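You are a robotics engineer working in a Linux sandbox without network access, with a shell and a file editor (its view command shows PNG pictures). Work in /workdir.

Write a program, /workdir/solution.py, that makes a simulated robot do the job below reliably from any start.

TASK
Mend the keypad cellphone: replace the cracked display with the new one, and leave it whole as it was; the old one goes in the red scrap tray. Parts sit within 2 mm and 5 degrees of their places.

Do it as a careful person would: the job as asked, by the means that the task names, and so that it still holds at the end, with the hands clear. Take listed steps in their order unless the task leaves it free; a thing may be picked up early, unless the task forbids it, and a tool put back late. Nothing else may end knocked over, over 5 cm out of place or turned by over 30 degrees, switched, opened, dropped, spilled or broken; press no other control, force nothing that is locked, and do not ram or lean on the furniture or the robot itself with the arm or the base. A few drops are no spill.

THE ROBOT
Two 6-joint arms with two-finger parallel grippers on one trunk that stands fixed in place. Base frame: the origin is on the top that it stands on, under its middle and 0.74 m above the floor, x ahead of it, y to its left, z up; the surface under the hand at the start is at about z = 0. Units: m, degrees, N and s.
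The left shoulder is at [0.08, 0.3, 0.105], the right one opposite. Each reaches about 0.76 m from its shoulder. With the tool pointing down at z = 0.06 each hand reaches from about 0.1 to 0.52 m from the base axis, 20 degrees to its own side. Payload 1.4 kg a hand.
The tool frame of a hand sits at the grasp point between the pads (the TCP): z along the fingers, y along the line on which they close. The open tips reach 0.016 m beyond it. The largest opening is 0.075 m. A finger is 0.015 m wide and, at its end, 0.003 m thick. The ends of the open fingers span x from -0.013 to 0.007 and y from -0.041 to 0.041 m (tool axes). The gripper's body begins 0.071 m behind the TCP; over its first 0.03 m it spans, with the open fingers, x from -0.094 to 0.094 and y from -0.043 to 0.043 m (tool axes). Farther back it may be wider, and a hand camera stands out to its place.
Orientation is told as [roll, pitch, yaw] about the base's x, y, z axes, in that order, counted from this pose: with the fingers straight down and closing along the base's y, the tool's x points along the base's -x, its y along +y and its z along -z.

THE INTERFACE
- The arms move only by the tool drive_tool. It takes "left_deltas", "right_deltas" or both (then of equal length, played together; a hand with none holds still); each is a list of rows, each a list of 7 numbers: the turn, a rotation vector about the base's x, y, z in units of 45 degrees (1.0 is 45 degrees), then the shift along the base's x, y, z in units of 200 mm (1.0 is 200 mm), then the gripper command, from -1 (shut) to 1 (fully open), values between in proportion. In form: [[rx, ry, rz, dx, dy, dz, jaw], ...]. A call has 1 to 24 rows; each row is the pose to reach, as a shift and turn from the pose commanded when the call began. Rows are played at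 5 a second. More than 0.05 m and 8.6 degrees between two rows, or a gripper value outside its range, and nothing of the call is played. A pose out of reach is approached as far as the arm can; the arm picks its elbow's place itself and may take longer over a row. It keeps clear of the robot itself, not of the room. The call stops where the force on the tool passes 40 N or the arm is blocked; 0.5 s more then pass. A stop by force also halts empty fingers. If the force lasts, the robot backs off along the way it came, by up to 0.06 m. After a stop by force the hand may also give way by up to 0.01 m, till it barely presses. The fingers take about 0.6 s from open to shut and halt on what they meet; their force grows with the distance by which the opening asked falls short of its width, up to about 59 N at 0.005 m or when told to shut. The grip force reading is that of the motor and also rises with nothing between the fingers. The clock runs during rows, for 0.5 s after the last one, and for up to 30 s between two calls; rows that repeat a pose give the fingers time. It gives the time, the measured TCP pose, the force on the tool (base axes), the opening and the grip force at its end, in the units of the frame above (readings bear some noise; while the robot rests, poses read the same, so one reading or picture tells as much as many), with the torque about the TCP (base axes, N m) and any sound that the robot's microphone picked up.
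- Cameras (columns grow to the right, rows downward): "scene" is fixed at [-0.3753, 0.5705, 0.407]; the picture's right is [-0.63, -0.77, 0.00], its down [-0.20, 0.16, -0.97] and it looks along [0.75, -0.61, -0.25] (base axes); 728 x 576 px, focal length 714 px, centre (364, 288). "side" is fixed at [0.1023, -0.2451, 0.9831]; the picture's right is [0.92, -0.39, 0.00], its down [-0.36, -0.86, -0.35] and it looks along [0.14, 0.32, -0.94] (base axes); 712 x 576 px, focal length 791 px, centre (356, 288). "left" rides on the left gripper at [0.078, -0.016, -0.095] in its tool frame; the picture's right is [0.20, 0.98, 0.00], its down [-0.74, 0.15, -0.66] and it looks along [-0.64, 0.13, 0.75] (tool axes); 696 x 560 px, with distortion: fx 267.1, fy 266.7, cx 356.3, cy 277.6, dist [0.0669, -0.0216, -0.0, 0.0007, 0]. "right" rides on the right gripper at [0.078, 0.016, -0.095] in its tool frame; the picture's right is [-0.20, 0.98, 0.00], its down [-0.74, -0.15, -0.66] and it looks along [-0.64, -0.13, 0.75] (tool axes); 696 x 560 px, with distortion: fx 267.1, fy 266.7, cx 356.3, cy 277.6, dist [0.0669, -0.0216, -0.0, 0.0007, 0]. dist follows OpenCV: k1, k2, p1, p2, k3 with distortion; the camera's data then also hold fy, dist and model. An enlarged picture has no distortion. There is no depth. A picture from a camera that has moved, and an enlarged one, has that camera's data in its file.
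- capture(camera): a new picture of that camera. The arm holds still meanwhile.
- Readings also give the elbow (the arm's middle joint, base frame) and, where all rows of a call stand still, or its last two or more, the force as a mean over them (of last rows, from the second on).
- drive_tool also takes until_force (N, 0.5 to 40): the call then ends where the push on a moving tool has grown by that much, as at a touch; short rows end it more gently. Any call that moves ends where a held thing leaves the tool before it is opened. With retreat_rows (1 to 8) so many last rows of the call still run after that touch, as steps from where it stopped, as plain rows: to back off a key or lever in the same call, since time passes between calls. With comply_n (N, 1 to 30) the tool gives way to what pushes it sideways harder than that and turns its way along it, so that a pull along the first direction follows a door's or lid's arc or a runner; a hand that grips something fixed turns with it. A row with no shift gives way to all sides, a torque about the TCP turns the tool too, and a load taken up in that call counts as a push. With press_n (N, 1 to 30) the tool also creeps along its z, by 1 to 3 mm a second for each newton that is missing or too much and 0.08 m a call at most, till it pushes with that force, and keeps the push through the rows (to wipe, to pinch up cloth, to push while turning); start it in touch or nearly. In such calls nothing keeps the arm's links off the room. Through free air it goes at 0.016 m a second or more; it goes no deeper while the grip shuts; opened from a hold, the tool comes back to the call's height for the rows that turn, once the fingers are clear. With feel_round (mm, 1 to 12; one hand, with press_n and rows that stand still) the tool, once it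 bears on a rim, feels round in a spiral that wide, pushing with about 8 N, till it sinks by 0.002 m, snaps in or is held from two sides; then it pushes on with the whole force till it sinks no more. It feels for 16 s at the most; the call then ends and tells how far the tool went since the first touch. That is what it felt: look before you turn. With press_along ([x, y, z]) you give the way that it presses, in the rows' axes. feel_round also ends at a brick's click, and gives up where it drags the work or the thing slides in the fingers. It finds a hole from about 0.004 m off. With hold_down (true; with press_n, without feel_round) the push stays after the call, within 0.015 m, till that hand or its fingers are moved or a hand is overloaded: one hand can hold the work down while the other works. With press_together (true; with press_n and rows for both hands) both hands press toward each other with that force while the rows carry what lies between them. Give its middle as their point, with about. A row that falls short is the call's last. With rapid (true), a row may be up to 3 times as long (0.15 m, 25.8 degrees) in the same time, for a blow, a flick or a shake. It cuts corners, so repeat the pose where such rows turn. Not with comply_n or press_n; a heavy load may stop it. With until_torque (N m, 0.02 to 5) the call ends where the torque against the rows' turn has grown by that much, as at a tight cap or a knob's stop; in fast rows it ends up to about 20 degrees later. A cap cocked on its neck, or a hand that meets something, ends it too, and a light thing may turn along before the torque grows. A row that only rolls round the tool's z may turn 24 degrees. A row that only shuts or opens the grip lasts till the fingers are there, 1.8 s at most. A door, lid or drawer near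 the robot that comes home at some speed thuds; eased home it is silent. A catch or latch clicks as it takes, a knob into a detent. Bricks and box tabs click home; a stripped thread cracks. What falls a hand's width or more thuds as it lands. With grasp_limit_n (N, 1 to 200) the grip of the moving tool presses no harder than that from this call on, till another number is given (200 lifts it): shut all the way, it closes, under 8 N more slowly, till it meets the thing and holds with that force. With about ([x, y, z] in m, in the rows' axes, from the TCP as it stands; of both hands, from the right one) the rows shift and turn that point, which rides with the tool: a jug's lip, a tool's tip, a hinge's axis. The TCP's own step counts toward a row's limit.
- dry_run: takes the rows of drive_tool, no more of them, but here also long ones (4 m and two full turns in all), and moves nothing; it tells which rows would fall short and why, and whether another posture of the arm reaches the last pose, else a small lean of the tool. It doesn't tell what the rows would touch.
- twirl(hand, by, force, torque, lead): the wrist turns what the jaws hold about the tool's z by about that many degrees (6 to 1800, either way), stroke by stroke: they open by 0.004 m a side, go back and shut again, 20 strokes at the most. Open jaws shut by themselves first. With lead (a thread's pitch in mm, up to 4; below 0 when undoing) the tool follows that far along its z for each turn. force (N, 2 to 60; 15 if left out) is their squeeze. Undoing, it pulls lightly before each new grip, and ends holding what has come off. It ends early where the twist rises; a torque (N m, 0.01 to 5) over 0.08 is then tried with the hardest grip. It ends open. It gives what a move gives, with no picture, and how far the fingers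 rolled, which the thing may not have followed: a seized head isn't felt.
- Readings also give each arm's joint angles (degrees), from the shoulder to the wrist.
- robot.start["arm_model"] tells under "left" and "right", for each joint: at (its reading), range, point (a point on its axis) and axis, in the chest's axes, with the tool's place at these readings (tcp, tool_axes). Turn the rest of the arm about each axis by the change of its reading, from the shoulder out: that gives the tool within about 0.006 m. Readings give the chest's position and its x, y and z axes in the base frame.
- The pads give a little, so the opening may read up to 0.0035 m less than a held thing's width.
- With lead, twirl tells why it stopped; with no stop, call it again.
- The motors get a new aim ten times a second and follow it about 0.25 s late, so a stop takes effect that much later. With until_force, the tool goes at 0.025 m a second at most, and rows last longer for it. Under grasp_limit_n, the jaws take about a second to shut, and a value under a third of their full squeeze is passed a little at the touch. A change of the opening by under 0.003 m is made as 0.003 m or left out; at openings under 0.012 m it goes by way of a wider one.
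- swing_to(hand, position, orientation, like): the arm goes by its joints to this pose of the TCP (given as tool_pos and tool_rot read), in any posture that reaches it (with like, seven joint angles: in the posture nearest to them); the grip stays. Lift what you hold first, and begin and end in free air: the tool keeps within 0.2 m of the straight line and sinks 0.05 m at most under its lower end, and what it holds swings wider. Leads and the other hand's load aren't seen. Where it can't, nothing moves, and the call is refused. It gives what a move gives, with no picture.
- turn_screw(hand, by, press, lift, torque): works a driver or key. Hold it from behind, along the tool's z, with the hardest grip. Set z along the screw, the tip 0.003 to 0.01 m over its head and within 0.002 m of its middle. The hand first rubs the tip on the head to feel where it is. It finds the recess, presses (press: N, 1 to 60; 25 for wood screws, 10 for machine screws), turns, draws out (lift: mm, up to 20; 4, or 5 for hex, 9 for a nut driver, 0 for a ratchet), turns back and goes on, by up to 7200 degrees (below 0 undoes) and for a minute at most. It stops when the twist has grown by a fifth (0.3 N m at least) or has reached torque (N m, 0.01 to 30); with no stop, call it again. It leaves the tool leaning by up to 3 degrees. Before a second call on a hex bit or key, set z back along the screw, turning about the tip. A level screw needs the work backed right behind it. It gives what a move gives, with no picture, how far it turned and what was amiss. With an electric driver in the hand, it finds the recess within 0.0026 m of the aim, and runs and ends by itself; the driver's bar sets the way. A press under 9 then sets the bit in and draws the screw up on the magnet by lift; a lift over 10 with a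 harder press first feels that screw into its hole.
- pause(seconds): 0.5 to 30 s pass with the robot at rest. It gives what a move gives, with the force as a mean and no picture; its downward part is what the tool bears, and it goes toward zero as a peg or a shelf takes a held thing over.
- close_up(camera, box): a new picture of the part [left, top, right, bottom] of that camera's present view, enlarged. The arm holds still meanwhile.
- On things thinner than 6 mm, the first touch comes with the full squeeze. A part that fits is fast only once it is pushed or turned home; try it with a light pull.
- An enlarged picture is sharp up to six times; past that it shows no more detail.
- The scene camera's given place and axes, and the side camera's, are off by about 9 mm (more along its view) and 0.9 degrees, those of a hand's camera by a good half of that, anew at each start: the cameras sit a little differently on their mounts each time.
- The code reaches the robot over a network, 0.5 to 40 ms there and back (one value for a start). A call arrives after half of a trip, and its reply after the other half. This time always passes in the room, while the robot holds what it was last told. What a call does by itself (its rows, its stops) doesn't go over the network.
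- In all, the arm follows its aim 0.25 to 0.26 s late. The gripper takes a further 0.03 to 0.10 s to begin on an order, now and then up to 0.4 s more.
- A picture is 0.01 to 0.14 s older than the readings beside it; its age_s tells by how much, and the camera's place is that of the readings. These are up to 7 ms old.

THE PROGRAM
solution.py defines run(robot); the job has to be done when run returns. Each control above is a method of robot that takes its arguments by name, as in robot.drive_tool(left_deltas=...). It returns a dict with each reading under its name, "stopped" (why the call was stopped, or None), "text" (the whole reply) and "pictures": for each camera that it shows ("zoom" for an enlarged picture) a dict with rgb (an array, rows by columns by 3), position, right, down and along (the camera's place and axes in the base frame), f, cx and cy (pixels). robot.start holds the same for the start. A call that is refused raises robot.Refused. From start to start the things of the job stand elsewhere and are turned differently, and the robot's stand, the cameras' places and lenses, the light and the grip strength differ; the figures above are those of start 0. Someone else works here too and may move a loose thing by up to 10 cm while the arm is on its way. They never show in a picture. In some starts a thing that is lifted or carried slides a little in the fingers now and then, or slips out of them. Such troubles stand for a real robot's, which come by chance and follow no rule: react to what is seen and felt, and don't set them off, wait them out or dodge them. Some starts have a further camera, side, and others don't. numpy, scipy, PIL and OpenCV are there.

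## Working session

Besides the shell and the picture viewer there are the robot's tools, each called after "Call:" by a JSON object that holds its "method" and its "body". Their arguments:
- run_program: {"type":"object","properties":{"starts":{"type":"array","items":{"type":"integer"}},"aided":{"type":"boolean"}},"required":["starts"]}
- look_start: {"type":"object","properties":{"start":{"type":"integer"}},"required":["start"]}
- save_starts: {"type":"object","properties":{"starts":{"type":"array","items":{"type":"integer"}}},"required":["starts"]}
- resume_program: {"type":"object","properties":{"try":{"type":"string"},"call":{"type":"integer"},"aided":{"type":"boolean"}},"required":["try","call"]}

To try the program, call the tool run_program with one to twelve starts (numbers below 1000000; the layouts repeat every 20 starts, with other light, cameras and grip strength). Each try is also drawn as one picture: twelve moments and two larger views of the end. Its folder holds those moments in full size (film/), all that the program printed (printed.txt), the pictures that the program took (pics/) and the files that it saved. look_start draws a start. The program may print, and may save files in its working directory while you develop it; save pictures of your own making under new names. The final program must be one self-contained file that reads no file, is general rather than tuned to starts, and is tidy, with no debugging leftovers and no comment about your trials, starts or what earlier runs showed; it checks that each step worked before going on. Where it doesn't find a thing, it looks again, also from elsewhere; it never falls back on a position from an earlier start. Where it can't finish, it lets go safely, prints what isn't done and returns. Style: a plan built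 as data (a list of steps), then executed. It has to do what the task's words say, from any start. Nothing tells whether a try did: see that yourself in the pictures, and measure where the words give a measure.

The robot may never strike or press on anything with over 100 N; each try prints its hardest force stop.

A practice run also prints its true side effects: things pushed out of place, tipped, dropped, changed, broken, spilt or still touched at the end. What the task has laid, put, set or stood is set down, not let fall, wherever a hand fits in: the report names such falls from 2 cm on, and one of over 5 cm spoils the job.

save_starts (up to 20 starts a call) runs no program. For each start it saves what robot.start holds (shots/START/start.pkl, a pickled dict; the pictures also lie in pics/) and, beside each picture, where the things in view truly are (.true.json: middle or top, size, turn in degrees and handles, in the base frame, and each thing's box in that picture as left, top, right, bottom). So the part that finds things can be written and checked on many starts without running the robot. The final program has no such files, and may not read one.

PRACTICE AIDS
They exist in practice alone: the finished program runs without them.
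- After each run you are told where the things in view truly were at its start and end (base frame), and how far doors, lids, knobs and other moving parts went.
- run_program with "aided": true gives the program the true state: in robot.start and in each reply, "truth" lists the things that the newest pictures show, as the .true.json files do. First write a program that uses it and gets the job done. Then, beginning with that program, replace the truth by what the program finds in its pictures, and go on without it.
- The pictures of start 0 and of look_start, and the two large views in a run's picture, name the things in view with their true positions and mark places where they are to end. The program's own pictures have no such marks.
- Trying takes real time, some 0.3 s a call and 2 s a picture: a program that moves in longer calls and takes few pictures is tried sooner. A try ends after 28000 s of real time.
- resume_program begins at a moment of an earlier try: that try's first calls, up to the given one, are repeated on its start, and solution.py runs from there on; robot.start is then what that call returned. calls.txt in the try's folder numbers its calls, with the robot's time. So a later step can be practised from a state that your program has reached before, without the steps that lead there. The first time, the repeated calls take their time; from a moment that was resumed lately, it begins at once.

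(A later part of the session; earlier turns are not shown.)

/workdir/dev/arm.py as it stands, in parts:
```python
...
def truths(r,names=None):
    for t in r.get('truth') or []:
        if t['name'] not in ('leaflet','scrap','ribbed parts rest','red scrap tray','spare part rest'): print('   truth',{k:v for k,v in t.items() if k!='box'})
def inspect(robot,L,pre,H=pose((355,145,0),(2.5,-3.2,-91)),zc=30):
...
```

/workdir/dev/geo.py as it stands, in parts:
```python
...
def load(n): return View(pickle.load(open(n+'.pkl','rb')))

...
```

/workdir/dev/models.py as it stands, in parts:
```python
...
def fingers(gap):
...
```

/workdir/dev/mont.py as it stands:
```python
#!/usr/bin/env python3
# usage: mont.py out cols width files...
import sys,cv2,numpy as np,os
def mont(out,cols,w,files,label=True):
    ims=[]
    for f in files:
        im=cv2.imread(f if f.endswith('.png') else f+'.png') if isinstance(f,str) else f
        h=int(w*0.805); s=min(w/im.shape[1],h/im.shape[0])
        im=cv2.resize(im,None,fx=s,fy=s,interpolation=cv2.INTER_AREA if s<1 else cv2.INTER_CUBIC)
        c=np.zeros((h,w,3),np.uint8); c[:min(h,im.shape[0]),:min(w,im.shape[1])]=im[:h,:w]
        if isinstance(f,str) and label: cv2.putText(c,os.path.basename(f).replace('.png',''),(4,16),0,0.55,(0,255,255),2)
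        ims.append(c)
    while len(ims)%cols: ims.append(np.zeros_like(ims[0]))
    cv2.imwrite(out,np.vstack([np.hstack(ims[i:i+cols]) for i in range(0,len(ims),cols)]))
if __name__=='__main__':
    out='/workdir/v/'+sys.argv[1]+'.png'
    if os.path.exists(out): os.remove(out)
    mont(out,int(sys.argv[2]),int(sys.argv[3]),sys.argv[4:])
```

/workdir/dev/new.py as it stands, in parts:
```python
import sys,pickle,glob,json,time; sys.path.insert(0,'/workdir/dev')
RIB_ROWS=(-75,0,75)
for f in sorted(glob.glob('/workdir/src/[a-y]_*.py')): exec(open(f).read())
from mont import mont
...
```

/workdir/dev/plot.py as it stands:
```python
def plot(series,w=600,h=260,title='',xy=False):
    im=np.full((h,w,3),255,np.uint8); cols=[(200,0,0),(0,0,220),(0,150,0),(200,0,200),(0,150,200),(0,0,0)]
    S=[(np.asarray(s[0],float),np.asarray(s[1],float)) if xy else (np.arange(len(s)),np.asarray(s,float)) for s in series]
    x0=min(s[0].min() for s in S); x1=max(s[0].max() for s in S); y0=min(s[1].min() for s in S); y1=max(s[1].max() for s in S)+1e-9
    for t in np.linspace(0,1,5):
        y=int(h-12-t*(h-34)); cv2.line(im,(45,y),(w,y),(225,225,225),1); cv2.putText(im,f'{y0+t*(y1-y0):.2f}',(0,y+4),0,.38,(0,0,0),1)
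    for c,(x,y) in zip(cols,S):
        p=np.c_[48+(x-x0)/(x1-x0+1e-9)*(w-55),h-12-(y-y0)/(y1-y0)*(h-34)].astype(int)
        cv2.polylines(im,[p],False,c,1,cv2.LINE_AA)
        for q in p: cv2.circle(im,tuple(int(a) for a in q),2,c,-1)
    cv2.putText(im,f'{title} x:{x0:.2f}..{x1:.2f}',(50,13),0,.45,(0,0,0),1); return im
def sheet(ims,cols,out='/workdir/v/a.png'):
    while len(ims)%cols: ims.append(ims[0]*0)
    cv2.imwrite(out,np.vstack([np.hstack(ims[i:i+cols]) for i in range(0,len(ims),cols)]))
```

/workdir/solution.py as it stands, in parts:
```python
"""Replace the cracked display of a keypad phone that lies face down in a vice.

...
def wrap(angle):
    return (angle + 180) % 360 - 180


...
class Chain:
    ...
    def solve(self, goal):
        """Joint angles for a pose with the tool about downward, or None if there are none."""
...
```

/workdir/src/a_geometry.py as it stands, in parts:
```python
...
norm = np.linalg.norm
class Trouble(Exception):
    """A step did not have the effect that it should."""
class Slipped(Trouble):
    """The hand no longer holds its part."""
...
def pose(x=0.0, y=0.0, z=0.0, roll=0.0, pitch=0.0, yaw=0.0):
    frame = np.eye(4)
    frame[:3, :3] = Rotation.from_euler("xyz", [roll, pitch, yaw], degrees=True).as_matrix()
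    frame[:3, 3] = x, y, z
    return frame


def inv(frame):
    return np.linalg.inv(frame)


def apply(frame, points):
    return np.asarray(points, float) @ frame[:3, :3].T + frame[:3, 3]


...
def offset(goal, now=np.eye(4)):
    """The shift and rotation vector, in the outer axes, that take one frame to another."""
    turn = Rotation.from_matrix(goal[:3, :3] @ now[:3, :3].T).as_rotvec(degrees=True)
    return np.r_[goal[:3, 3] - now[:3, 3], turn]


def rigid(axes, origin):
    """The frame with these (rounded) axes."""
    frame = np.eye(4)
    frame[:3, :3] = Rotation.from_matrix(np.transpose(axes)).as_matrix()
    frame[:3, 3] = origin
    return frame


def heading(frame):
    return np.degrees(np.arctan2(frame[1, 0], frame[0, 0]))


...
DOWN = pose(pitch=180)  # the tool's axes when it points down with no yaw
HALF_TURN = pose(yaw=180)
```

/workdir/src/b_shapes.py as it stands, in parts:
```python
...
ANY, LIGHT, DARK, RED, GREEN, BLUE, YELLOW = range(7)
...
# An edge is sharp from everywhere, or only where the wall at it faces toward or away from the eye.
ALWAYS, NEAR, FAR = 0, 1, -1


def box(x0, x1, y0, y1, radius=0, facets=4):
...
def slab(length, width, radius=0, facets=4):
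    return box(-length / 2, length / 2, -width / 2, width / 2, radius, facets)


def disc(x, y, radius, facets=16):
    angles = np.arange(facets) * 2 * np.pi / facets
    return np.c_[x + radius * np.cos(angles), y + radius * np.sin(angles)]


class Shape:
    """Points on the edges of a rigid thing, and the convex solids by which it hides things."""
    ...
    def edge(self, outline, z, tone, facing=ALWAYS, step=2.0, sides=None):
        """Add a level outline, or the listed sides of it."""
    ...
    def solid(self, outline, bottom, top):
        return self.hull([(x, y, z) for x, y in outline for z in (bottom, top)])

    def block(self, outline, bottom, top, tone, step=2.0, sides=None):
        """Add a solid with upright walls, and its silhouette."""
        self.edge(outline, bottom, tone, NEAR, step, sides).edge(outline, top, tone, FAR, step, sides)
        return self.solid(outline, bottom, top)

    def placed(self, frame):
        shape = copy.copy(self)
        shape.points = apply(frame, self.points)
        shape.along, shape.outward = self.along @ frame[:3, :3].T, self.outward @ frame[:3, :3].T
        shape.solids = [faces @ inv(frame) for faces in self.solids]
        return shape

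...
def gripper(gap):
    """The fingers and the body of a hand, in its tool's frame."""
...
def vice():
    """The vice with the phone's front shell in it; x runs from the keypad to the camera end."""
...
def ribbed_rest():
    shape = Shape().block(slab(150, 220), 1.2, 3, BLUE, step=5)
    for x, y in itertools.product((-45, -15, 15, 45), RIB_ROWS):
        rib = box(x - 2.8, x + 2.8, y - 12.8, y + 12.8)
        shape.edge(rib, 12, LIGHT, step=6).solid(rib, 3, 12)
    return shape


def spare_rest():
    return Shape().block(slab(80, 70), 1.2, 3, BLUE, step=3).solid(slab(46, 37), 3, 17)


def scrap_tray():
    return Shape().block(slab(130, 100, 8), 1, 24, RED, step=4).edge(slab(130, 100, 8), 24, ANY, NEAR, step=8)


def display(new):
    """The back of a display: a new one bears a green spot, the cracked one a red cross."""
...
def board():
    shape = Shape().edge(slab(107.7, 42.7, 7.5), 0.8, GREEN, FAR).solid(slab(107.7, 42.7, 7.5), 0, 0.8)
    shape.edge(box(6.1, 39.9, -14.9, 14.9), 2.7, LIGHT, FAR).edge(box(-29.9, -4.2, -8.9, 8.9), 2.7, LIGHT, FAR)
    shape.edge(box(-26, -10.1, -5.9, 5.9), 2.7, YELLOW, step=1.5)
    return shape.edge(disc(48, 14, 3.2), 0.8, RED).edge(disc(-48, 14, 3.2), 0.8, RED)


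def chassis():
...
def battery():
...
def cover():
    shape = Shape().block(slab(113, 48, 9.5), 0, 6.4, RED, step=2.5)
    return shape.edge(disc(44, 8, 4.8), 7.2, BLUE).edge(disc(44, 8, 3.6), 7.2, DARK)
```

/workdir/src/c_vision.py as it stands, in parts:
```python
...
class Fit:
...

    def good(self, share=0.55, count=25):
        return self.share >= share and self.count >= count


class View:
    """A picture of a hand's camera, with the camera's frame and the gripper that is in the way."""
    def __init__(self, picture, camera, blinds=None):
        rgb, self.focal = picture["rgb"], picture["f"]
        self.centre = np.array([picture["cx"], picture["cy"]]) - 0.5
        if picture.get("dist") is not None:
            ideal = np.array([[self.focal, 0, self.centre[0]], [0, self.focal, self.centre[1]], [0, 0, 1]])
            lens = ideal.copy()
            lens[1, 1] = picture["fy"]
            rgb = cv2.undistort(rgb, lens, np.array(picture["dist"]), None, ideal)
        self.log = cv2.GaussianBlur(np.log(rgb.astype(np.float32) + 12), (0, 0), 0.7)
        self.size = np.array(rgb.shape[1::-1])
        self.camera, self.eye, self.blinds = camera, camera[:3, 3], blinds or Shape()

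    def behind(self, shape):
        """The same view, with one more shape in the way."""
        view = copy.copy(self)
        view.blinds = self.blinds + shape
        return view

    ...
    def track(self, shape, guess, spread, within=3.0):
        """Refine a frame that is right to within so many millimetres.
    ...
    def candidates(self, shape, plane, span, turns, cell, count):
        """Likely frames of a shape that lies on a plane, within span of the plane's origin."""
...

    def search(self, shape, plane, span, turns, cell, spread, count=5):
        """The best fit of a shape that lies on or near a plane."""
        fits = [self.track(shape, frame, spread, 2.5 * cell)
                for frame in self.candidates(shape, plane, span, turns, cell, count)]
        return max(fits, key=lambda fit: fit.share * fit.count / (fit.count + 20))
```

View /workdir/v/a.png

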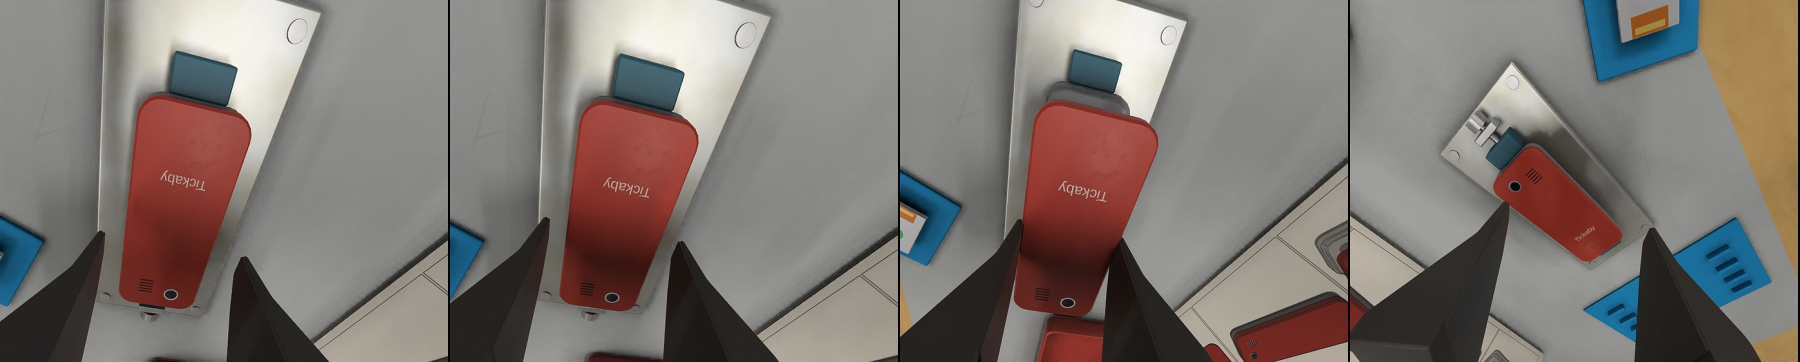

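```bash
cd /workdir; python3 - <<'E'
import re
s=open('src/b_shapes.py').read()
s=s.replace('''ALWAYS, NEAR, FAR = 0, 1, -1
''','''ALWAYS, NEAR, FAR = 0, 1, -1
RIB_ROWS, RIB_TOP, PEDESTAL_TOP, TRAY_FLOOR = (-75, 0, 75), 12, 12, 4
''')
s=s.replace('''    return Shape().block(slab(80, 70), 1.2, 3, BLUE, step=3).solid(slab(46, 37), 3, 17)''','''    return Shape().block(slab(80, 70), 1.2, 3, BLUE, step=3)''')
s=s.replace("shape.edge(rib, 12, LIGHT, step=6).solid(rib, 3, 12)","shape.edge(rib, RIB_TOP, LIGHT, step=6).solid(rib, 3, RIB_TOP)")
open('src/b_shapes.py','w').write(s)
s=open('src/c_vision.py').read()
s=s.replace('''            rgb = cv2.undistort(rgb, lens, np.array(picture["dist"]), None, ideal)
''','''            maps = cv2.initUndistortRectifyMap(lens, np.array(picture["dist"]), None, ideal, rgb.shape[1::-1], cv2.CV_32F)
            rgb = cv2.remap(rgb, *maps, cv2.INTER_LINEAR, borderMode=cv2.BORDER_REPLICATE)
''')
s=s.replace('''    def good(self, share=0.55, count=25):
        return self.share >= share and self.count >= count
''','''    @property
    def merit(self):
        return self.share * self.count / (self.count + 20)
''')
s=s[:s.index('    def search(')]+'''    def search(self, shape, plane, span, spread, count=4):
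        """The best fit of a shape that lies on or near a plane, turned any way."""
        cell = np.clip(span / 40, 1.5, 3)
        frames = [plane, *self.candidates(shape, plane, span, np.arange(0, 360, 5), cell, count)]
        best = max((self.track(shape, frame, spread, 2.5 * cell) for frame in frames), key=lambda fit: fit.merit)
        return max(best, self.track(shape, best.frame @ HALF_TURN, spread), key=lambda fit: fit.merit)


'''
open('src/c_vision.py','w').write(s)
s=open('dev/new.py').read().replace("RIB_ROWS=(-75,0,75)\n","")
open('dev/new.py','w').write(s)
E
cat > src/d_arm.py <<'E'
# ------------------------------------------------------------------------------------------- arms

TIPS = 16  # from the grasp point to the ends of the fingers
WIDE = 75
TRAVEL = 80  # the height of the grasp point between places


class Chain:
    """Kinematics of one arm, from the robot's own description of it."""

    def __init__(self, model, chest):
        live = [i for i, axis in enumerate(model["axis"]) if any(axis)]
        self.zero, axes, points, self.range = (np.array(model[key])[live] for key in ("at", "axis", "point", "range"))
        self.axes = axes / norm(axes, axis=1)[:, None]
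        self.points = (points + chest) * 1000
        self.tool = rigid(model["tool_axes"], np.add(model["tcp"], chest) * 1000)
        self.foot = self.points[0, :2]

    def forward(self, joints):
        """The tool's frame and its change per degree of each joint."""
        frame, axes, points = np.eye(4), [], []
        for axis, point, angle in zip(self.axes, self.points, joints - self.zero):
            axes.append(frame[:3, :3] @ axis)
            points.append(apply(frame, point))
            link = np.eye(4)
            link[:3, :3] = cv2.Rodrigues(axis * np.radians(angle))[0]
            link[:3, 3] = point - link[:3, :3] @ point
            frame = frame @ link
        frame = frame @ self.tool
        sweep = np.radians(np.cross(axes, frame[:3, 3] - points))
        return frame, np.c_[sweep, axes].T

    def polar(self, frame):
        """Bearing, radius and height of a frame about the arm's foot, and its roll, pitch and yaw there."""
        x, y = frame[:2, 3] - self.foot
        bearing = np.degrees(np.arctan2(y, x))
        yaw, pitch, roll = Rotation.from_matrix((pose(yaw=-bearing) @ frame)[:3, :3]).as_euler("zyx", degrees=True)
        return np.array([bearing, np.hypot(x, y), frame[2, 3], roll, pitch, yaw])

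    def frame(self, bearing, radius, z, roll=0, pitch=0, yaw=0):
        return pose(*self.foot, yaw=bearing) @ pose(radius, 0, z, roll=roll) @ pose(pitch=pitch) @ pose(yaw=yaw)

    def reaches(self, goal, margin=4):
        """Whether the tool can take a pose in which it points about downward."""
        bearing, *_, yaw = self.polar(goal @ DOWN)
        joints = np.array([bearing, 15, 100, 65, 90, yaw])
        joints[[0, 5]] *= np.sign(self.axes[[0, 5], 2])
        for _ in range(25):
            frame, slope = self.forward(joints)
            step = np.linalg.solve(slope, offset(goal, frame))
            joints = joints + step / max(1, abs(step).max() / 20)
            if abs(step).max() < 0.01:
                return all((joints > self.range[:, 0] + margin) & (joints < self.range[:, 1] - margin))
        return False

    def leaned(self, goal):
        """The goal, with the tool leaning outward by as much as it takes to reach it."""
        place = self.polar(goal @ DOWN)
        for lean in range(35):
            leaning = self.frame(*place - (0, 0, 0, 0, lean, 0)) @ DOWN
            if self.reaches(leaning, margin=1):
                return leaning
        raise Trouble("a place is out of the arm's reach")


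class Arm:
    """An arm with its gripper and its camera, and the part that it holds."""

    def __init__(self, robot, side):
        self.robot, self.side = robot, side
        self.chain = Chain(robot.start["arm_model"][side], robot.start["chest position"])
        self.outward = np.sign(self.chain.foot[1])
        self.opening, self.part, self.hold, self.sounds = WIDE, None, None, ""
        self.level = self.chain.frame(0, 0, 0)
        self.read(robot.start)
        self.lens = {key: robot.start["pictures"][side][key] for key in ("f", "cx", "cy", "dist")}
        picture = robot.start["pictures"][side]
        self.size = np.array(picture["rgb"].shape[1::-1])
        camera = rigid([picture[axis] for axis in ("right", "down", "along")], np.multiply(picture["position"], 1000))
        self.mount = inv(self.tool) @ camera

    def read(self, reply):
        self.tool = pose(*np.multiply(reply[self.side + "_tool_pos"], 1000), *reply[self.side + "_tool_rot"]) @ DOWN
        self.force = np.array(reply[self.side + "_contact_force"])
        self.gap = reply[self.side + "_finger_gap"] * 1000
        self.sounds += "".join(line for line in reply["text"].splitlines() if "heard" in line)

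    def drive(self, motions, **options):
        """Play shifts and turns, each counted from the present aim; tell why the call was stopped, if it was."""
        rows = [[*(motion[3:] / 45), *(motion[:3] / 200), 2 * self.opening / WIDE - 1] for motion in motions]
        reply = self.robot.drive_tool(**{self.side + "_deltas": np.array(rows).tolist()}, **options)
        self.read(reply)
        if self.part and self.gap < self.part.size[1] - 6:
            part, self.part = self.part, None
            part.frame = self.bench_at(self.tool @ self.hold)
            raise Slipped(f"the {part.name} slipped from the fingers")
        return reply["stopped"]

    def move(self, goal):
        """Go through free air, swinging about the foot."""
        start, end = self.chain.polar(self.tool @ DOWN), self.chain.polar(self.chain.leaned(goal) @ DOWN)
        sweep = np.radians(abs(end[0] - start[0])) * max(start[1], end[1])
        turn = norm([*(end - start)[3:5], (end - start)[[0, 5]].sum()])
        count = int(max(np.hypot(sweep, norm((end - start)[1:3])) / 22, turn / 5, 2)) + 1
        shares = np.r_[np.linspace(0, 1, count + 1), 1, 1]
        path = [self.chain.frame(*start + (end - start) * share ** 2 * (3 - 2 * share)) @ DOWN for share in shares]
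        for first in range(0, len(path) - 1, 24):
            stopped = self.drive([offset(frame, path[first]) for frame in path[first + 1:first + 25]])
            if stopped:
                raise Trouble(f"the {self.side} arm was stopped: {stopped}")

    def settle(self, goal, tolerance=1.5, lever=40, tries=3):
        """Correct the aim until the points within a lever's length of the tool are where they should be."""
        goal = self.chain.leaned(goal)
        if norm(offset(goal, self.tool)[:3]) > 6 or norm(offset(goal, self.tool)[3:]) > 4:
            self.move(goal)
        for _ in range(tries):
            miss = offset(goal, self.tool)
            if np.hypot(norm(miss[:3]), lever * np.radians(norm(miss[3:]))) < tolerance:
                return
            self.drive([miss, miss])

    def rise(self, height=TRAVEL):
        if self.tool[2, 3] < height - 8:
            self.move(pose(z=height - self.tool[2, 3]) @ self.tool)

    def travel(self, goal, height=TRAVEL):
        """Go to above a pose, high enough to clear what is on the bench."""
        self.rise()
        self.move(pose(z=max(height - goal[2, 3], 0)) @ goal)

    def park(self):
        self.travel(self.chain.frame(10 * self.outward, 250, 120, yaw=-60 * self.outward) @ DOWN)

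    def jaws(self, opening, **options):
        self.opening = min(opening, WIDE)
        self.drive(np.zeros((3, 6)), **options)

    def touch(self, depth, force=5):
        """Sink along the fingers until something is met; tell whether it was."""
        for _ in range(int(np.ceil(depth / 25))):
            step = np.r_[self.tool[:3, 2], 0, 0, 0] * min(depth, 25) / 20
            if self.drive([step * row for row in range(1, 21)], until_force=force):
                return True
        return False

    def learn_level(self, frame):
        """Note how the bench lies in this arm's readings, from a frame that lies on it."""
        self.level = frame

    def bench_at(self, frame):
        """The frame on the bench that lies under a frame and has its heading."""
        bearing, radius, *_, yaw = self.chain.polar(pose(*frame[:2, 3], yaw=heading(frame)))
        return self.chain.frame(bearing, radius, *self.chain.polar(self.level)[2:5], yaw)

    def look(self, points=None):
        """A picture of the hand's camera: enlarged to these points, or else whole."""
        if points is None:
            picture = self.robot.capture(camera=self.side)["pictures"][self.side]
        else:
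            local = apply(inv(self.tool @ self.mount), points)
            rays = local[:, :2] / np.maximum(local[:, 2:], 10)
            rays *= 1 + self.lens["dist"][0] * np.minimum((rays ** 2).sum(1, keepdims=True), 1)
            pixels = rays * self.lens["f"] + (self.lens["cx"], self.lens["cy"])
            low = np.clip(pixels.min(0), 0, self.size - 60)
            corners = [int(edge) for edge in (*low, *np.clip(pixels.max(0), low + 60, self.size))]
            picture = self.robot.close_up(camera=self.side, box=corners)["pictures"]["zoom"]
        return View(picture, self.tool @ self.mount, gripper(round(self.gap, 1)).placed(self.tool))

    def calibrate(self):
        """Find how the camera sits on the hand, from a picture of the open fingers."""
        view = self.look(apply(self.tool, cuboid((40, 110, 50), 4) - (5, 0, 32)))
        view.blinds = Shape()
        fit = view.track(gripper(round(self.gap, 1)), self.tool, (6, 6, 6, 0.4, 0.4, 0.4), within=9)
        if fit.share < 0.7:
            raise Trouble(f"the {self.side} camera does not show the fingers clearly")
        self.mount = inv(fit.frame) @ view.camera


E
python3 - <<'E'
exec(open('/workdir/dev/new.py').read())
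def cuboid(size,margin=0):
    return np.array([(x,y,z) for x,y in slab(size[0]+2*margin,size[1]+2*margin) for z in (0,size[2])])
st=pickle.load(open('/workdir/shots/0/start.pkl','rb'))
class R: start=st
for side in ('left','right'):
    a=Arm(R,side); print(a.chain.polar(a.tool@DOWN),a.lens,a.size)
    F=a.chain.frame(-30,300,50,3,-4,70); print(a.chain.polar(F))
    local=apply(inv(a.mount),cuboid((40,110,50),4)-(5,0,32)); print((local[:,:2]/local[:,2:]*267+(352,278)).round())
    for r in (100,120,140,160,430,450,470):
        print(r,[a.chain.reaches(a.chain.frame(-20,r,z)@DOWN,1) for z in (20,50,80,120)])
    print(a.chain.range)
E
```

```text
[ -0.57 339.32 120.5   -0.59  -0.41   0.97] {'f': 267.1, 'cx': 356.3, 'cy': 277.6, 'dist': array([ 0.07, -0.02, -0.  ,  0.  ,  0.  ])} [696 560]
[-30. 300.  50.   3.  -4.  70.]
[[521. 315.]
 [473. 239.]
 [459. 380.]
 [435. 304.]
 [197. 351.]
 [236. 274.]
 [169. 261.]
 [228. 192.]]
100 [True, True, True, True]
120 [True, True, True, True]
140 [True, True, True, True]
160 [True, True, True, True]
430 [True, True, False, False]
450 [True, False, False, False]
470 [False, False, False, False]
[[-148.  173.]
 [ -88.  118.]
 [   2.  175.]
 [ -88.   88.]
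 [   2.  178.]
 [-118.  118.]]
[  0.52 339.41 130.5    0.29  -0.4   -0.92] {'f': 267.1, 'cx': 356.3, 'cy': 277.6, 'dist': array([ 0.07, -0.02, -0.  ,  0.  ,  0.  ])} [696 560]
[-30. 300.  50.   3.  -4.  70.]
[[535. 266.]
 [476. 195.]
 [507. 355.]
 [468. 276.]
 [244. 383.]
 [269. 306.]
 [181. 319.]
 [230. 241.]]
100 [True, True, True, True]
120 [True, True, True, True]
140 [True, True, True, True]
160 [True, True, True, True]
430 [True, True, False, False]
450 [True, False, False, False]
470 [False, False, False, False]
[[-148.  173.]
 [ -88.  118.]
 [   2.  175.]
 [ -88.   88.]
 [   2.  178.]
 [-118.  118.]]
```

```bash
cd /workdir; python3 - <<'E'
s=open('src/b_shapes.py').read()
s=s.replace('''def disc(''','''def cuboid(size, margin=0):
    """The corners of a box that stands on the origin, widened by a margin."""
    return np.array([(x, y, z) for x, y in slab(size[0] + 2 * margin, size[1] + 2 * margin) for z in (0, size[2])])


def disc(''',1)
open('src/b_shapes.py','w').write(s)
E
cat > src/e_things.py <<'E'
# ----------------------------------------------------------------------------------------- things

@dataclass(eq=False)
class Thing:
    """Something on the bench; its frame is in the middle of its underside, as last seen."""
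    name: str
    shape: Shape
    size: tuple
    frame: np.ndarray = None


@dataclass(eq=False)
class Part(Thing):
    """A part of the phone, which is held across its width."""
    seat: np.ndarray = None  # its frame in the phone
    tips: float = 2  # how far above its underside the fingers end
    squeeze: float = 200
    guides: float = 5.5  # how far above its seat it meets what guides it
    hollow: float = 0  # how far it sinks over the ribs
    clicks: bool = False

    @property
    def grip(self):
        return pose(z=self.tips + TIPS) @ DOWN


def phone_parts():
    """The parts in the phone, from the shell upward, and the new display."""
    screen = dict(size=(44, 35, 3.9), seat=pose(18, 0, 23), tips=1.6, squeeze=20, guides=2.3)
    return [
        Part("cracked display", display(new=False), **screen),
        Part("board", board(), (107.7, 42.7, 2.7), seat=pose(z=27), tips=-1.5, squeeze=20, guides=3.7),
        Part("chassis", chassis(), (112, 47, 12.6), seat=pose(z=24.1), guides=3.7, clicks=True),
        Part("battery", battery(), (53, 34, 5.3), seat=pose(2.5, 0, 31.2), tips=1.2),
        Part("back cover", cover(), (113, 48, 7.2), seat=pose(z=31.2), hollow=6, clicks=True),
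    ], Part("new display", display(new=True), **screen)


def clearance(frame, size, other, other_size):
    """The gap between the ground plans of two boxes, along the axis that parts them most."""
    gaps = []
    for first, first_size, second, second_size in ((frame, size, other, other_size), (other, other_size, frame, size)):
        corners = apply(inv(first) @ second, cuboid(second_size))[:, :2]
        gaps += [*np.maximum(corners.min(0), -corners.max(0)) - np.divide(first_size[:2], 2)]
    return max(gaps)


E
cat > src/f_job.py <<'E'
# ----------------------------------------------------------------------------------------- skills

# How far a thing may be from where it is expected: shifts along and turns about its axes.
ROUGH, CLOSE = (10, 10, 10, 4, 4, 8), (3, 3, 3, 1.5, 1.5, 2)
SEEN = 0.55  # the least share of its edges that a thing must show
VIEWPOINTS = {"left": ((5, 270), (-25, 270), (-55, 270)), "right": ((5, 270), (30, 270), (55, 270))}


class Repair:
    """The arms, what is known of the bench, and the skills that the plan is made of."""

    def __init__(self, robot):
        self.arms = self.left, self.right = Arm(robot, "left"), Arm(robot, "right")
        self.inside, self.new = phone_parts()
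        self.parts = {part.name: part for part in (*self.inside, self.new)}
        self.phone = Thing("phone", self.assembly(self.inside), (188, 88, 40))
        self.ribs = Thing("ribbed rest", ribbed_rest(), (150, 220, RIB_TOP))
        self.tray = Thing("scrap tray", scrap_tray(), (130, 100, 25))
        self.stand = Thing("spare part's rest", spare_rest(), (80, 70, 16))
        self.fixtures = [self.phone, self.ribs, self.tray, self.stand]

    @staticmethod
    def assembly(parts):
        return sum((part.shape.placed(part.seat) for part in parts), vice())

    # Looking

    def view(self, arm, thing, margin):
        """A close view of a thing; it also tells anew how the hand holds its part."""
        points = apply(thing.frame, cuboid(thing.size, margin))
        if not arm.part:
            return arm.look(points)
        held = arm.tool @ arm.hold
        view = arm.look(np.r_[points, apply(held, cuboid(arm.part.size, 6))])
        fit = view.search(arm.part.shape, held, 12, CLOSE, count=2)
        if fit.share < SEEN:
            raise Trouble(f"the {arm.part.name} is not seen in the hand")
        arm.hold = inv(arm.tool) @ fit.frame
        return view.behind(arm.part.shape.placed(fit.frame))

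    def sight(self, arm, thing, span=0):
        """Look for a thing within a span of where it was; note where it is and tell whether it was seen."""
        view = self.view(arm, thing, span + 5)
        fit = view.search(thing.shape, thing.frame, span, ROUGH) if span else view.track(thing.shape, thing.frame, CLOSE)
        if fit.share < SEEN or fit.count < 20:
            return False
        thing.frame = fit.frame
        return True

    def survey(self):
        for arm in self.arms:
            arm.move(arm.chain.frame(0, 270, 130) @ DOWN)
            arm.calibrate()
        best = {thing: Fit(None, 0, 0) for thing in self.fixtures}
        self.stand.shape += self.new.shape.placed(pose(z=PEDESTAL_TOP))
        for arm in self.arms:
            for bearing, radius in VIEWPOINTS[arm.side]:
                arm.move(arm.chain.frame(bearing, radius, 130, yaw=-60 * arm.outward) @ DOWN)
                view = arm.look()
                for thing in best:
                    fit = view.search(thing.shape, arm.bench_at(arm.tool @ DOWN), 200, ROUGH)
                    if fit.merit > best[thing].merit and abs(fit.frame[2, 3]) < 35 and fit.frame[2, 2] > 0.97:
                        best[thing] = fit
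            arm.park()
        for thing, fit in best.items():
            if fit.share < SEEN:
                raise Trouble(f"the {thing.name} is not found")
            thing.frame = fit.frame
        self.new.frame = self.stand.frame @ pose(z=PEDESTAL_TOP)

    # Places

    def clear(self, part, spot):
        """Whether there is room for a part and the fingers beside it, short of the leaflet and off the mast."""
        room = (part.size[0], part.size[1] + 30, 0)
        corners = apply(spot, cuboid(room))
        loose = [other for other in self.parts.values() if other is not part and other not in self.inside]
        return (corners[:, 0].max() < self.phone.frame[0, 3] + 50 and corners[:, 0].min() > 100
                and norm(spot[:2, 3]) > 170
                and all(clearance(spot, room, thing.frame, thing.size) > 18 for thing in self.fixtures + loose))

    def handy(self, arm, tool):
        return arm.chain.polar(tool)[1] > 170 and arm.chain.reaches(pose(z=25) @ tool, margin=8)

    def free_spot(self, giver, taker):
        """The nearest clear place on the bench where one hand can lay its part and the other can take it."""
        part, yaw = giver.part, heading(self.phone.frame)
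        spots = [(np.hypot(x, y) + abs(turn) / 3, x, y, turn) for x in range(-240, 50, 12) for y in range(-400, 400, 12)
                 for turn in (0, 45, -45, 90, -90, 135, -135, 180)]
        for _, x, y, turn in sorted(spots):
            spot = pose(*self.phone.frame[:2, 3] + (x, y), yaw=yaw + turn)
            if (self.clear(part, spot) and self.handy(giver, spot @ inv(giver.hold))
                    and any(self.handy(taker, spot @ grip) for grip in self.grips(taker, part))):
                return giver.bench_at(spot)
        raise Trouble(f"there is no free place for the {part.name}")

    def grips(self, arm, part):
        return [part.grip] if arm is self.left else [part.grip, HALF_TURN @ part.grip]

    # Handling

    def close_in(self, arm, thing, grip, opening):
        """Bring the open hand to a grip in a thing's frame, looking on the way down."""
        arm.opening = opening
        arm.travel(thing.frame @ grip)
        if not self.sight(arm, thing, span=40):
            raise Trouble(f"the {thing.name} is not where it was")
        for height in (25, 9):
            arm.settle(thing.frame @ pose(z=height) @ grip)
            if not self.sight(arm, thing):
                raise Trouble(f"the {thing.name} is not where it was")
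        arm.settle(thing.frame @ pose(z=3) @ grip, tolerance=1)
        arm.settle(thing.frame @ grip, tolerance=0.6, tries=6)

    def grasp(self, arm, part):
        arm.jaws(0, grasp_limit_n=part.squeeze)
        if abs(arm.gap + 1.5 - part.size[1]) > 2.5:
            raise Trouble(f"the fingers did not close on the {part.name}")
        arm.part, arm.hold = part, inv(arm.tool) @ part.frame

    def lift(self, arm):
        part = arm.part
        up = np.r_[part.frame[:3, 2], 0, 0, 0]
        arm.drive([up * height for height in (1, 2, 4, 6, 9, 14, 22, 28, 30)])
        part.frame = arm.tool @ arm.hold
        self.view(arm, part, 6)

    def release(self, arm):
        part, arm.part = arm.part, None
        part.frame = arm.tool @ arm.hold
        arm.jaws(part.size[1] + 10)
        up = np.r_[part.frame[:3, 2], 0, 0, 0]
        arm.drive([up * height for height in (2, 6, 12, 16, 18)])

    def take_out(self, part):
        arm = self.left
        self.close_in(arm, self.phone, part.seat @ part.grip, part.size[1] + 14)
        arm.learn_level(self.phone.frame)
        part.frame = self.phone.frame @ part.seat
        self.grasp(arm, part)
        self.inside.remove(part)
        self.phone.shape = self.assembly(self.inside)
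        self.lift(arm)

    def pick_up(self, arm, part, grip):
        self.close_in(arm, part, grip, part.size[1] + 14)
        self.grasp(arm, part)
        self.lift(arm)

    def lay(self, arm, place, support=None):
        """Set the held part down at a frame on the bench, or at one in the frame of a support."""
        part = arm.part
        if support:
            arm.travel(support.frame @ place @ inv(arm.hold))
            before = support.frame
            if not self.sight(arm, support, span=40):
                raise Trouble(f"the {support.name} is not where it was")
            if abs(wrap(heading(support.frame) - heading(before))) > 90:
                support.frame = support.frame @ HALF_TURN
            arm.settle(support.frame @ pose(z=20) @ place @ inv(arm.hold))
            self.sight(arm, support)
            arm.learn_level(support.frame)
            arm.settle(support.frame @ pose(z=5) @ place @ inv(arm.hold), tolerance=1)
        else:
            arm.travel(place @ inv(arm.hold))
            arm.settle(pose(z=18) @ place @ inv(arm.hold))
        if not arm.touch(50):
            raise Trouble(f"the {part.name} meets nothing to stand on")
        self.release(arm)
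        if not self.sight(arm, part, span=10):
            raise Trouble(f"the {part.name} is not where it was set down")

    def put_aside(self, part, rank):
        """Lay a part on the row of ribs with this rank from the farthest, or else on the bench."""
        arm = self.left
        rows = sorted(RIB_ROWS, key=lambda y: -arm.chain.polar(self.ribs.frame @ pose(y=y))[1])
        for y, yaw in itertools.product(rows[rank:rank + 1], (0, 180)):
            place = pose(0, y, RIB_TOP - part.hollow, yaw=yaw)
            if self.handy(arm, self.ribs.frame @ place @ inv(arm.hold)):
                return self.lay(arm, place, self.ribs)
        self.lay(arm, self.free_spot(arm, arm))

    def pass_over(self, giver, taker):
        part = giver.part
        self.lay(giver, self.free_spot(giver, taker))
        if giver is not taker:
            giver.park()
            part.frame = taker.bench_at(part.frame)
        self.pick_up(taker, part, next(grip for grip in self.grips(taker, part)
                                       if taker.chain.reaches(part.frame @ grip, margin=1)))

    def discard(self, part):
        arm = self.right
        self.pass_over(self.left, arm)
        places = [pose(z=TRAY_FLOOR, yaw=yaw) for yaw in (0, 180)]
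        self.lay(arm, min(places, key=lambda place: abs(
            arm.chain.polar(self.tray.frame @ place @ inv(arm.hold) @ DOWN)[5])), self.tray)
        arm.park()

    def fetch(self, part):
        if self.left.chain.reaches(pose(z=20) @ part.frame @ part.grip):
            return self.pick_up(self.left, part, part.grip)
        self.left.park()
        arm = self.right
        self.pick_up(arm, part, min(self.grips(arm, part), key=lambda grip: abs(arm.chain.polar(part.frame @ grip @ DOWN)[5])))
        self.pass_over(arm, self.left)

    def put_in(self, part):
        arm, phone = self.left, self.phone

        def goal(height):
            return phone.frame @ pose(z=height) @ part.seat @ inv(arm.hold)

        arm.travel(goal(0))
        self.sight(arm, phone, span=12)
        for height, tolerance in ((part.guides + 12, 1.5), (part.guides + 2.5, 0.8)):
            arm.settle(goal(height), tolerance)
            if not self.sight(arm, phone):
                raise Trouble("the phone is not seen")
        arm.settle(goal(part.guides + 1), 0.5, part.size[0] / 2, tries=10)
        free = arm.force
        for height in np.arange(part.guides - 0.5, -4, -1.2):
            miss = offset(goal(max(height, -1)), arm.tool)
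            arm.drive([miss, miss])
            if (arm.force - free) @ phone.frame[:3, 2] > 7:
                break
        self.sight(arm, phone)
        if part.clicks:
            arm.drive(np.zeros((15, 6)), press_n=25)
            self.sight(arm, phone)
        self.release(arm)
        self.inside.append(part)
        phone.shape = self.assembly(self.inside)
        self.sight(arm, phone)


PLAN = [
    ("survey",),
    ("take_out", "back cover"), ("put_aside", "back cover", 1),
    ("take_out", "battery"), ("put_aside", "battery", 2),
    ("take_out", "chassis"), ("put_aside", "chassis", 3),
    ("take_out", "board"), ("put_aside", "board", 0),
    ("take_out", "cracked display"), ("discard", "cracked display"),
    ("fetch", "new display"), ("put_in", "new display"),
    ("fetch", "board"), ("put_in", "board"),
    ("fetch", "chassis"), ("put_in", "chassis"),
    ("fetch", "battery"), ("put_in", "battery"),
    ("fetch", "back cover"), ("put_in", "back cover"),
]


def run(robot):
    repair = Repair(robot)
    for skill, *details in PLAN:
        getattr(repair, skill)(*(repair.parts.get(detail, detail) for detail in details))
    repair.left.park()
E
cat > dev/debug.py <<'E'


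# ---- development only
import pickle, time, sys, traceback, os
np.set_printoptions(precision=2, suppress=True, linewidth=220)
_log = open('log.txt', 'w'); _D = dict(n=0, calls=0, depth=0, R=None, pic=None, truth=None, t=0); _fits = []
def six(T): return np.r_[T[:3, 3], Rotation.from_matrix(T[:3, :3]).as_euler('xyz', degrees=True)]
def f6(v): return '[' + ' '.join(f'{x:.2f}' for x in v) + ']'
def LOG(*a): print(f"{_D['calls']:4d}", *a, file=_log, flush=True)
def _name(shape):
    R = _D['R']
    for t in ([*R.parts.values(), *R.fixtures] if R else []):
        if t.shape is shape: return t.name
    return f'shape{len(shape.points)}'
class _Robot:
    def __init__(s, robot): s._r = robot; s.start = robot.start; s.Refused = robot.Refused
    def __getattr__(s, k):
        def call(**kw):
            r = getattr(s._r, k)(**kw); _D['calls'] += 1; _D['t'] = r.get('t', _D['t'])
            if r.get('truth'): _D['truth'] = r['truth']
            if k == 'drive_tool':
                side = 'left' if 'left_deltas' in kw else 'right'; rows = kw[side + '_deltas']; last = np.array(rows[-1])
                T = pose(*np.multiply(r[side + '_tool_pos'], 1000), *r[side + '_tool_rot']); R = _D['R']; rel = ''
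                if R and R.phone.frame is not None:
                    arm = R.left if side == 'left' else R.right
                    if arm.part is not None and norm(T[:2, 3] - R.phone.frame[:2, 3]) < 40:
                        rel = 'SEAT ' + f6(six(inv(R.phone.frame @ arm.part.seat) @ T @ DOWN @ arm.hold))
                extra = [l for l in r['text'].split('\n') if l and not l.startswith(('left', 'right', 't:', 'chest'))]
                LOG(f"   {side[0]} {len(rows)}x{f6(np.r_[last[3:6] * 200, last[:3] * 45])}", {a: b for a, b in kw.items() if 'deltas' not in a} or '', rel or 'T ' + f6(six(T)),
                    'F', r[side + '_contact_force'], f"gap {r[side + '_finger_gap'] * 1000:.1f}", r['stopped'] or '', extra or '')
            elif 'pictures' in r and r['pictures']:
                p = list(r['pictures'].values())[0]; _D['pic'] = _D['calls']
                cv2.imwrite(f"q{_D['calls']:04d}.jpg", p['rgb'][:, :, ::-1], [cv2.IMWRITE_JPEG_QUALITY, 97, cv2.IMWRITE_JPEG_SAMPLING_FACTOR, cv2.IMWRITE_JPEG_SAMPLING_FACTOR_444])
                _D['lens'] = {a: b for a, b in p.items() if a != 'rgb'}
            return r
        return call
def _wrap_fit(name):
    plain = getattr(View, name)
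    def method(self, shape, guess, *a, **kw):
        _D['depth'] += 1; t0 = time.process_time()
        try: fit = plain(self, shape, guess, *a, **kw)
        finally: _D['depth'] -= 1
        if not _D['depth']:
            LOG(f"  {name} q{_D['pic']} {_name(shape)} {fit.share:.2f}/{fit.count} moved {f6(six(inv(guess) @ fit.frame))} at {f6(six(fit.frame))} {time.process_time() - t0:.1f}s")
            R = _D['R']
            _fits.append(dict(pic=_D['pic'], lens=_D['lens'], camera=self.camera, blinds=self.blinds.solids, name=_name(shape), shape=vars(shape), guess=guess, frame=fit.frame, share=fit.share, count=fit.count, kind=name, args=a, kw=kw,
                              step=_D.get('step'), inside=[p.name for p in R.inside], tools=[x.tool for x in R.arms], held=[x.part and x.part.name for x in R.arms]))
        return fit
    setattr(View, name, method)
_wrap_fit('track'); _wrap_fit('search')
def _state(R):
    return dict(arms=[{k: (v.name if isinstance(v, Thing) else v) for k, v in vars(a).items() if k not in ('robot', 'chain')} | {'chain': vars(a.chain)} for a in R.arms],
                things={t.name: {k: v for k, v in vars(t).items() if k in ('frame', 'seat')} for t in [*R.parts.values(), *R.fixtures]}, inside=[p.name for p in R.inside])
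def _restore(R, S):
    for a, d in zip(R.arms, S['arms']):
        vars(a.chain).update(d.pop('chain')); vars(a).update(d); a.part = R.parts.get(a.part)
    for t in [*R.parts.values(), *R.fixtures]: vars(t).update(S['things'][t.name])
    R.inside = [R.parts[n] for n in S['inside']]; R.phone.shape = R.assembly(R.inside)
def _wrap_skill(name):
    plain = getattr(Repair, name)
    def method(self, *a, **kw):
        top = not _D.get('in'); _D['in'] = _D.get('in', 0) + 1; _D['R'] = self
        text = name + ' ' + ' '.join(getattr(x, 'name', getattr(x, 'side', '')) for x in a if not isinstance(x, np.ndarray))
        if top: _D['step'] = text; pickle.dump(_state(self), open(f"state{_D['calls']}.pkl", 'wb'))
        LOG('==' if top else '--', text, f"t={_D['t']}")
        try: return plain(self, *a, **kw)
        except Trouble as e:
            if not getattr(e, 'told', 0): e.told = 1; LOG('!!', repr(e)); print(_D['calls'], _D['step'], '!!', e)
            raise
        finally:
            _D['in'] -= 1
            if top and _D['truth']: LOG('truth', '; '.join(f"{t['name']} {(np.array(t['centre']) * 1000).round(1).tolist()} {t.get('yaw')} {t.get('tilt')}" for t in _D['truth'] if t['name'] not in ('leaflet', 'scrap')))
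    setattr(Repair, name, method)
for _n in vars(Repair).copy():
    if not _n.startswith('_') and _n not in ('assembly', 'view', 'sight', 'clear', 'handy', 'grips', 'obstacles', 'grip_for'): _wrap_skill(_n)
_run = run
def run(robot):
    t0 = time.process_time()
    try:
        RESUME = globals().get('RESUME')
        if RESUME:
            S = pickle.load(open(RESUME[0], 'rb')); _D['calls'] = int(RESUME[0].split('state')[-1][:-4])
            robot.start = {**pickle.load(open('/workdir/shots/0/start.pkl', 'rb')), **{k: v for k, v in robot.start.items() if k != 'pictures'}}
            init = Repair.__init__
            def again(self, r): init(self, r); _restore(self, S)
            Repair.__init__ = again; del PLAN[:RESUME[1]]
        _run(_Robot(robot))
    except Exception as e:
        LOG(traceback.format_exc()); print('FAILED', _D['calls'], _D.get('step'), repr(e))
    pickle.dump(_fits, open('fits.pkl', 'wb')); print(f"calls {_D['calls']} t {_D['t']} cpu {time.process_time() - t0:.0f}")
E
cat > dev/mk.sh <<'E'
#!/bin/bash
cd /workdir; cat src/[a-y]_*.py dev/debug.py "$@" > solution.py; python3 -m py_compile solution.py && wc -l solution.py
E
dev/mk.sh; python3 - <<'E'
exec(open('/workdir/dev/new.py').read())
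# offline survey check
Th=dict(phone=(Repair.assembly(phone_parts()[0]),'red back cover'),rest=(ribbed_rest(),'ribbed parts rest'),spare=(display(True).placed(pose(z=12))+spare_rest(),'new display'),tray=(scrap_tray(),'red scrap tray'))
for d in sorted(glob.glob('runs/011_*'))[:3]:
  for side in ('left','right'):
    z=pickle.load(open(f'{d}/{side}_cal.pkl','rb')); v=View(z,z['T']@z['mount']); f=v.track(gripper(z['gap']),z['T'],(6,6,6,.4,.4,.4),within=9); mount=inv(f.frame)@v.camera
    tr={t['name']:t for t in z['truth']}
    for p in sorted(glob.glob(f'{d}/{side}_s?.pkl')):
        z=pickle.load(open(p,'rb')); v=View(z,z['T']@mount,gripper(z['gap']).placed(z['T'])); line=p[9:-4]; t0=time.time()
        for n,(sh,tn) in Th.items():
            f=v.search(sh,pose(*z['T'][:2,3]),200,ROUGH); e=norm(f.frame[:2,3]-np.array(tr[tn]['centre'][:2])*1000)
            line+=f" |{n} {f.share:.2f}/{f.count:3d} e{e:4.0f} y{wrap(heading(f.frame)-tr[tn]['yaw']):4.0f} z{f.frame[2,3]:4.0f}"
        print(line,f'{time.time()-t0:.1f}s')
E
```

```text
1005 solution.py
start13/left_s0 |phone 0.24/403 e 261 y  90 z  -0 |rest 0.91/232 e   7 y-179 z  -3 |spare 0.43/199 e 324 y -84 z   6 |tray 0.38/ 82 e 597 y  91 z   7 2.0s
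start13/left_s1 |phone 0.42/354 e  10 y-179 z  -3 |rest 0.97/194 e   5 y   1 z  -4 |spare 0.35/238 e 169 y-171 z  -8 |tray 0.14/118 e 351 y -89 z  15 1.6s
start13/left_s2 |phone 0.78/307 e   9 y   1 z  -1 |rest 0.14/216 e 246 y  85 z   2 |spare 0.76/238 e  14 y   1 z  -2 |tray 0.38/113 e 224 y-179 z  -3 1.6s
start13/left_s3 |phone 0.75/348 e  12 y   1 z  -0 |rest 0.16/238 e 267 y -89 z -15 |spare 0.77/142 e  13 y-179 z   3 |tray 0.35/114 e 240 y-179 z   4 1.7s
start13/right_s0 |phone 0.32/278 e 279 y  -3 z   7 |rest 0.24/240 e 407 y -92 z  -9 |spare 0.26/173 e 252 y-171 z  -1 |tray 0.62/ 97 e   9 y  -2 z  -3 1.6s
start13/right_s1 |phone 0.26/461 e 255 y  -2 z -11 |rest 0.31/214 e 419 y -92 z   2 |spare 0.33/238 e 234 y   5 z   1 |tray 0.95/129 e   6 y 178 z   2 2.1s
start13/right_s2 |phone 0.63/123 e   4 y  -1 z  11 |rest 0.28/151 e 219 y  78 z  -6 |spare 0.98/238 e  13 y  -3 z   7 |tray 0.93/ 90 e   6 y  -2 z   2 1.5s
start15/left_s0 |phone 0.20/367 e 246 y  90 z  -9 |rest 0.96/218 e   9 y   1 z   3 |spare 0.48/213 e 385 y 117 z   8 |tray 0.28/116 e 583 y  91 z   5 2.1s
start15/left_s1 |phone 0.41/278 e  24 y   1 z   8 |rest 0.98/216 e   9 y   1 z  -3 |spare 0.28/238 e 318 y  32 z   4 |tray 0.16/115 e 272 y 155 z   0 2.2s
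start15/left_s2 |phone 0.71/382 e   9 y   1 z   0 |rest 0.22/206 e 309 y -89 z  -0 |spare 0.73/127 e  15 y-180 z   5 |tray 0.43/108 e 231 y-179 z  -1 2.3s
start15/left_s3 |phone 0.65/311 e  15 y   1 z  -6 |rest 0.11/216 e 263 y  68 z  -6 |spare 0.80/267 e  12 y   0 z  -1 |tray 0.55/ 96 e  40 y 179 z   9 2.1s
start15/right_s0 |phone 0.29/236 e 232 y  -2 z  13 |rest 0.22/218 e 428 y  94 z   6 |spare 0.34/163 e 224 y 121 z   0 |tray 0.97/ 65 e  16 y-173 z  -1 1.6s
start15/right_s1 |phone 0.22/375 e 254 y  -1 z   4 |rest 0.29/215 e 403 y  93 z  12 |spare 0.37/178 e 213 y -59 z   4 |tray 0.92/129 e  12 y-177 z  -7 1.6s
start15/right_s2 |phone 0.65/121 e  22 y   5 z  15 |rest 0.25/251 e 398 y -87 z   8 |spare 0.85/238 e   8 y   2 z   3 |tray 0.59/ 86 e  13 y   2 z   9 1.6s
start17/left_s0 |phone 0.21/435 e 265 y  92 z   7 |rest 0.91/197 e   8 y   2 z   2 |spare 0.39/238 e 353 y  28 z -25 |tray 0.94/ 47 e 549 y-178 z   3 1.8s
start17/left_s1 |phone 0.23/428 e 202 y -88 z   7 |rest 0.98/245 e   6 y   2 z  -1 |spare 0.36/228 e 357 y 125 z  20 |tray 0.49/ 63 e 585 y -88 z   7 1.9s
start17/left_s2 |phone 0.70/378 e   5 y   2 z  -4 |rest 0.97/128 e  11 y-178 z  -1 |spare 0.28/261 e 362 y  29 z  -1 |tray 0.47/ 97 e 242 y-178 z   1 2.3s
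start17/left_s3 |phone 0.52/441 e  14 y   1 z  -6 |rest 0.28/136 e 399 y -89 z   4 |spare 0.93/238 e   9 y   2 z  -5 |tray 0.56/ 93 e  66 y   0 z  14 1.6s
start17/right_s0 |phone 0.26/356 e 257 y   4 z  12 |rest 0.21/232 e 441 y -86 z   8 |spare 0.37/238 e  30 y-178 z   2 |tray 0.96/104 e  10 y-176 z  -5 1.6s
start17/right_s1 |phone 0.36/316 e  24 y   4 z  -5 |rest 0.27/220 e 371 y  93 z   9 |spare 0.90/183 e   8 y   3 z   2 |tray 0.83/137 e  13 y-177 z  -8 1.6s
start17/right_s2 |phone 0.78/232 e  13 y   4 z  -3 |rest 0.25/194 e 207 y -86 z   1 |spare 0.95/238 e   0 y   4 z   1 |tray 0.92/ 53 e  18 y-177 z  -6 1.5s
```

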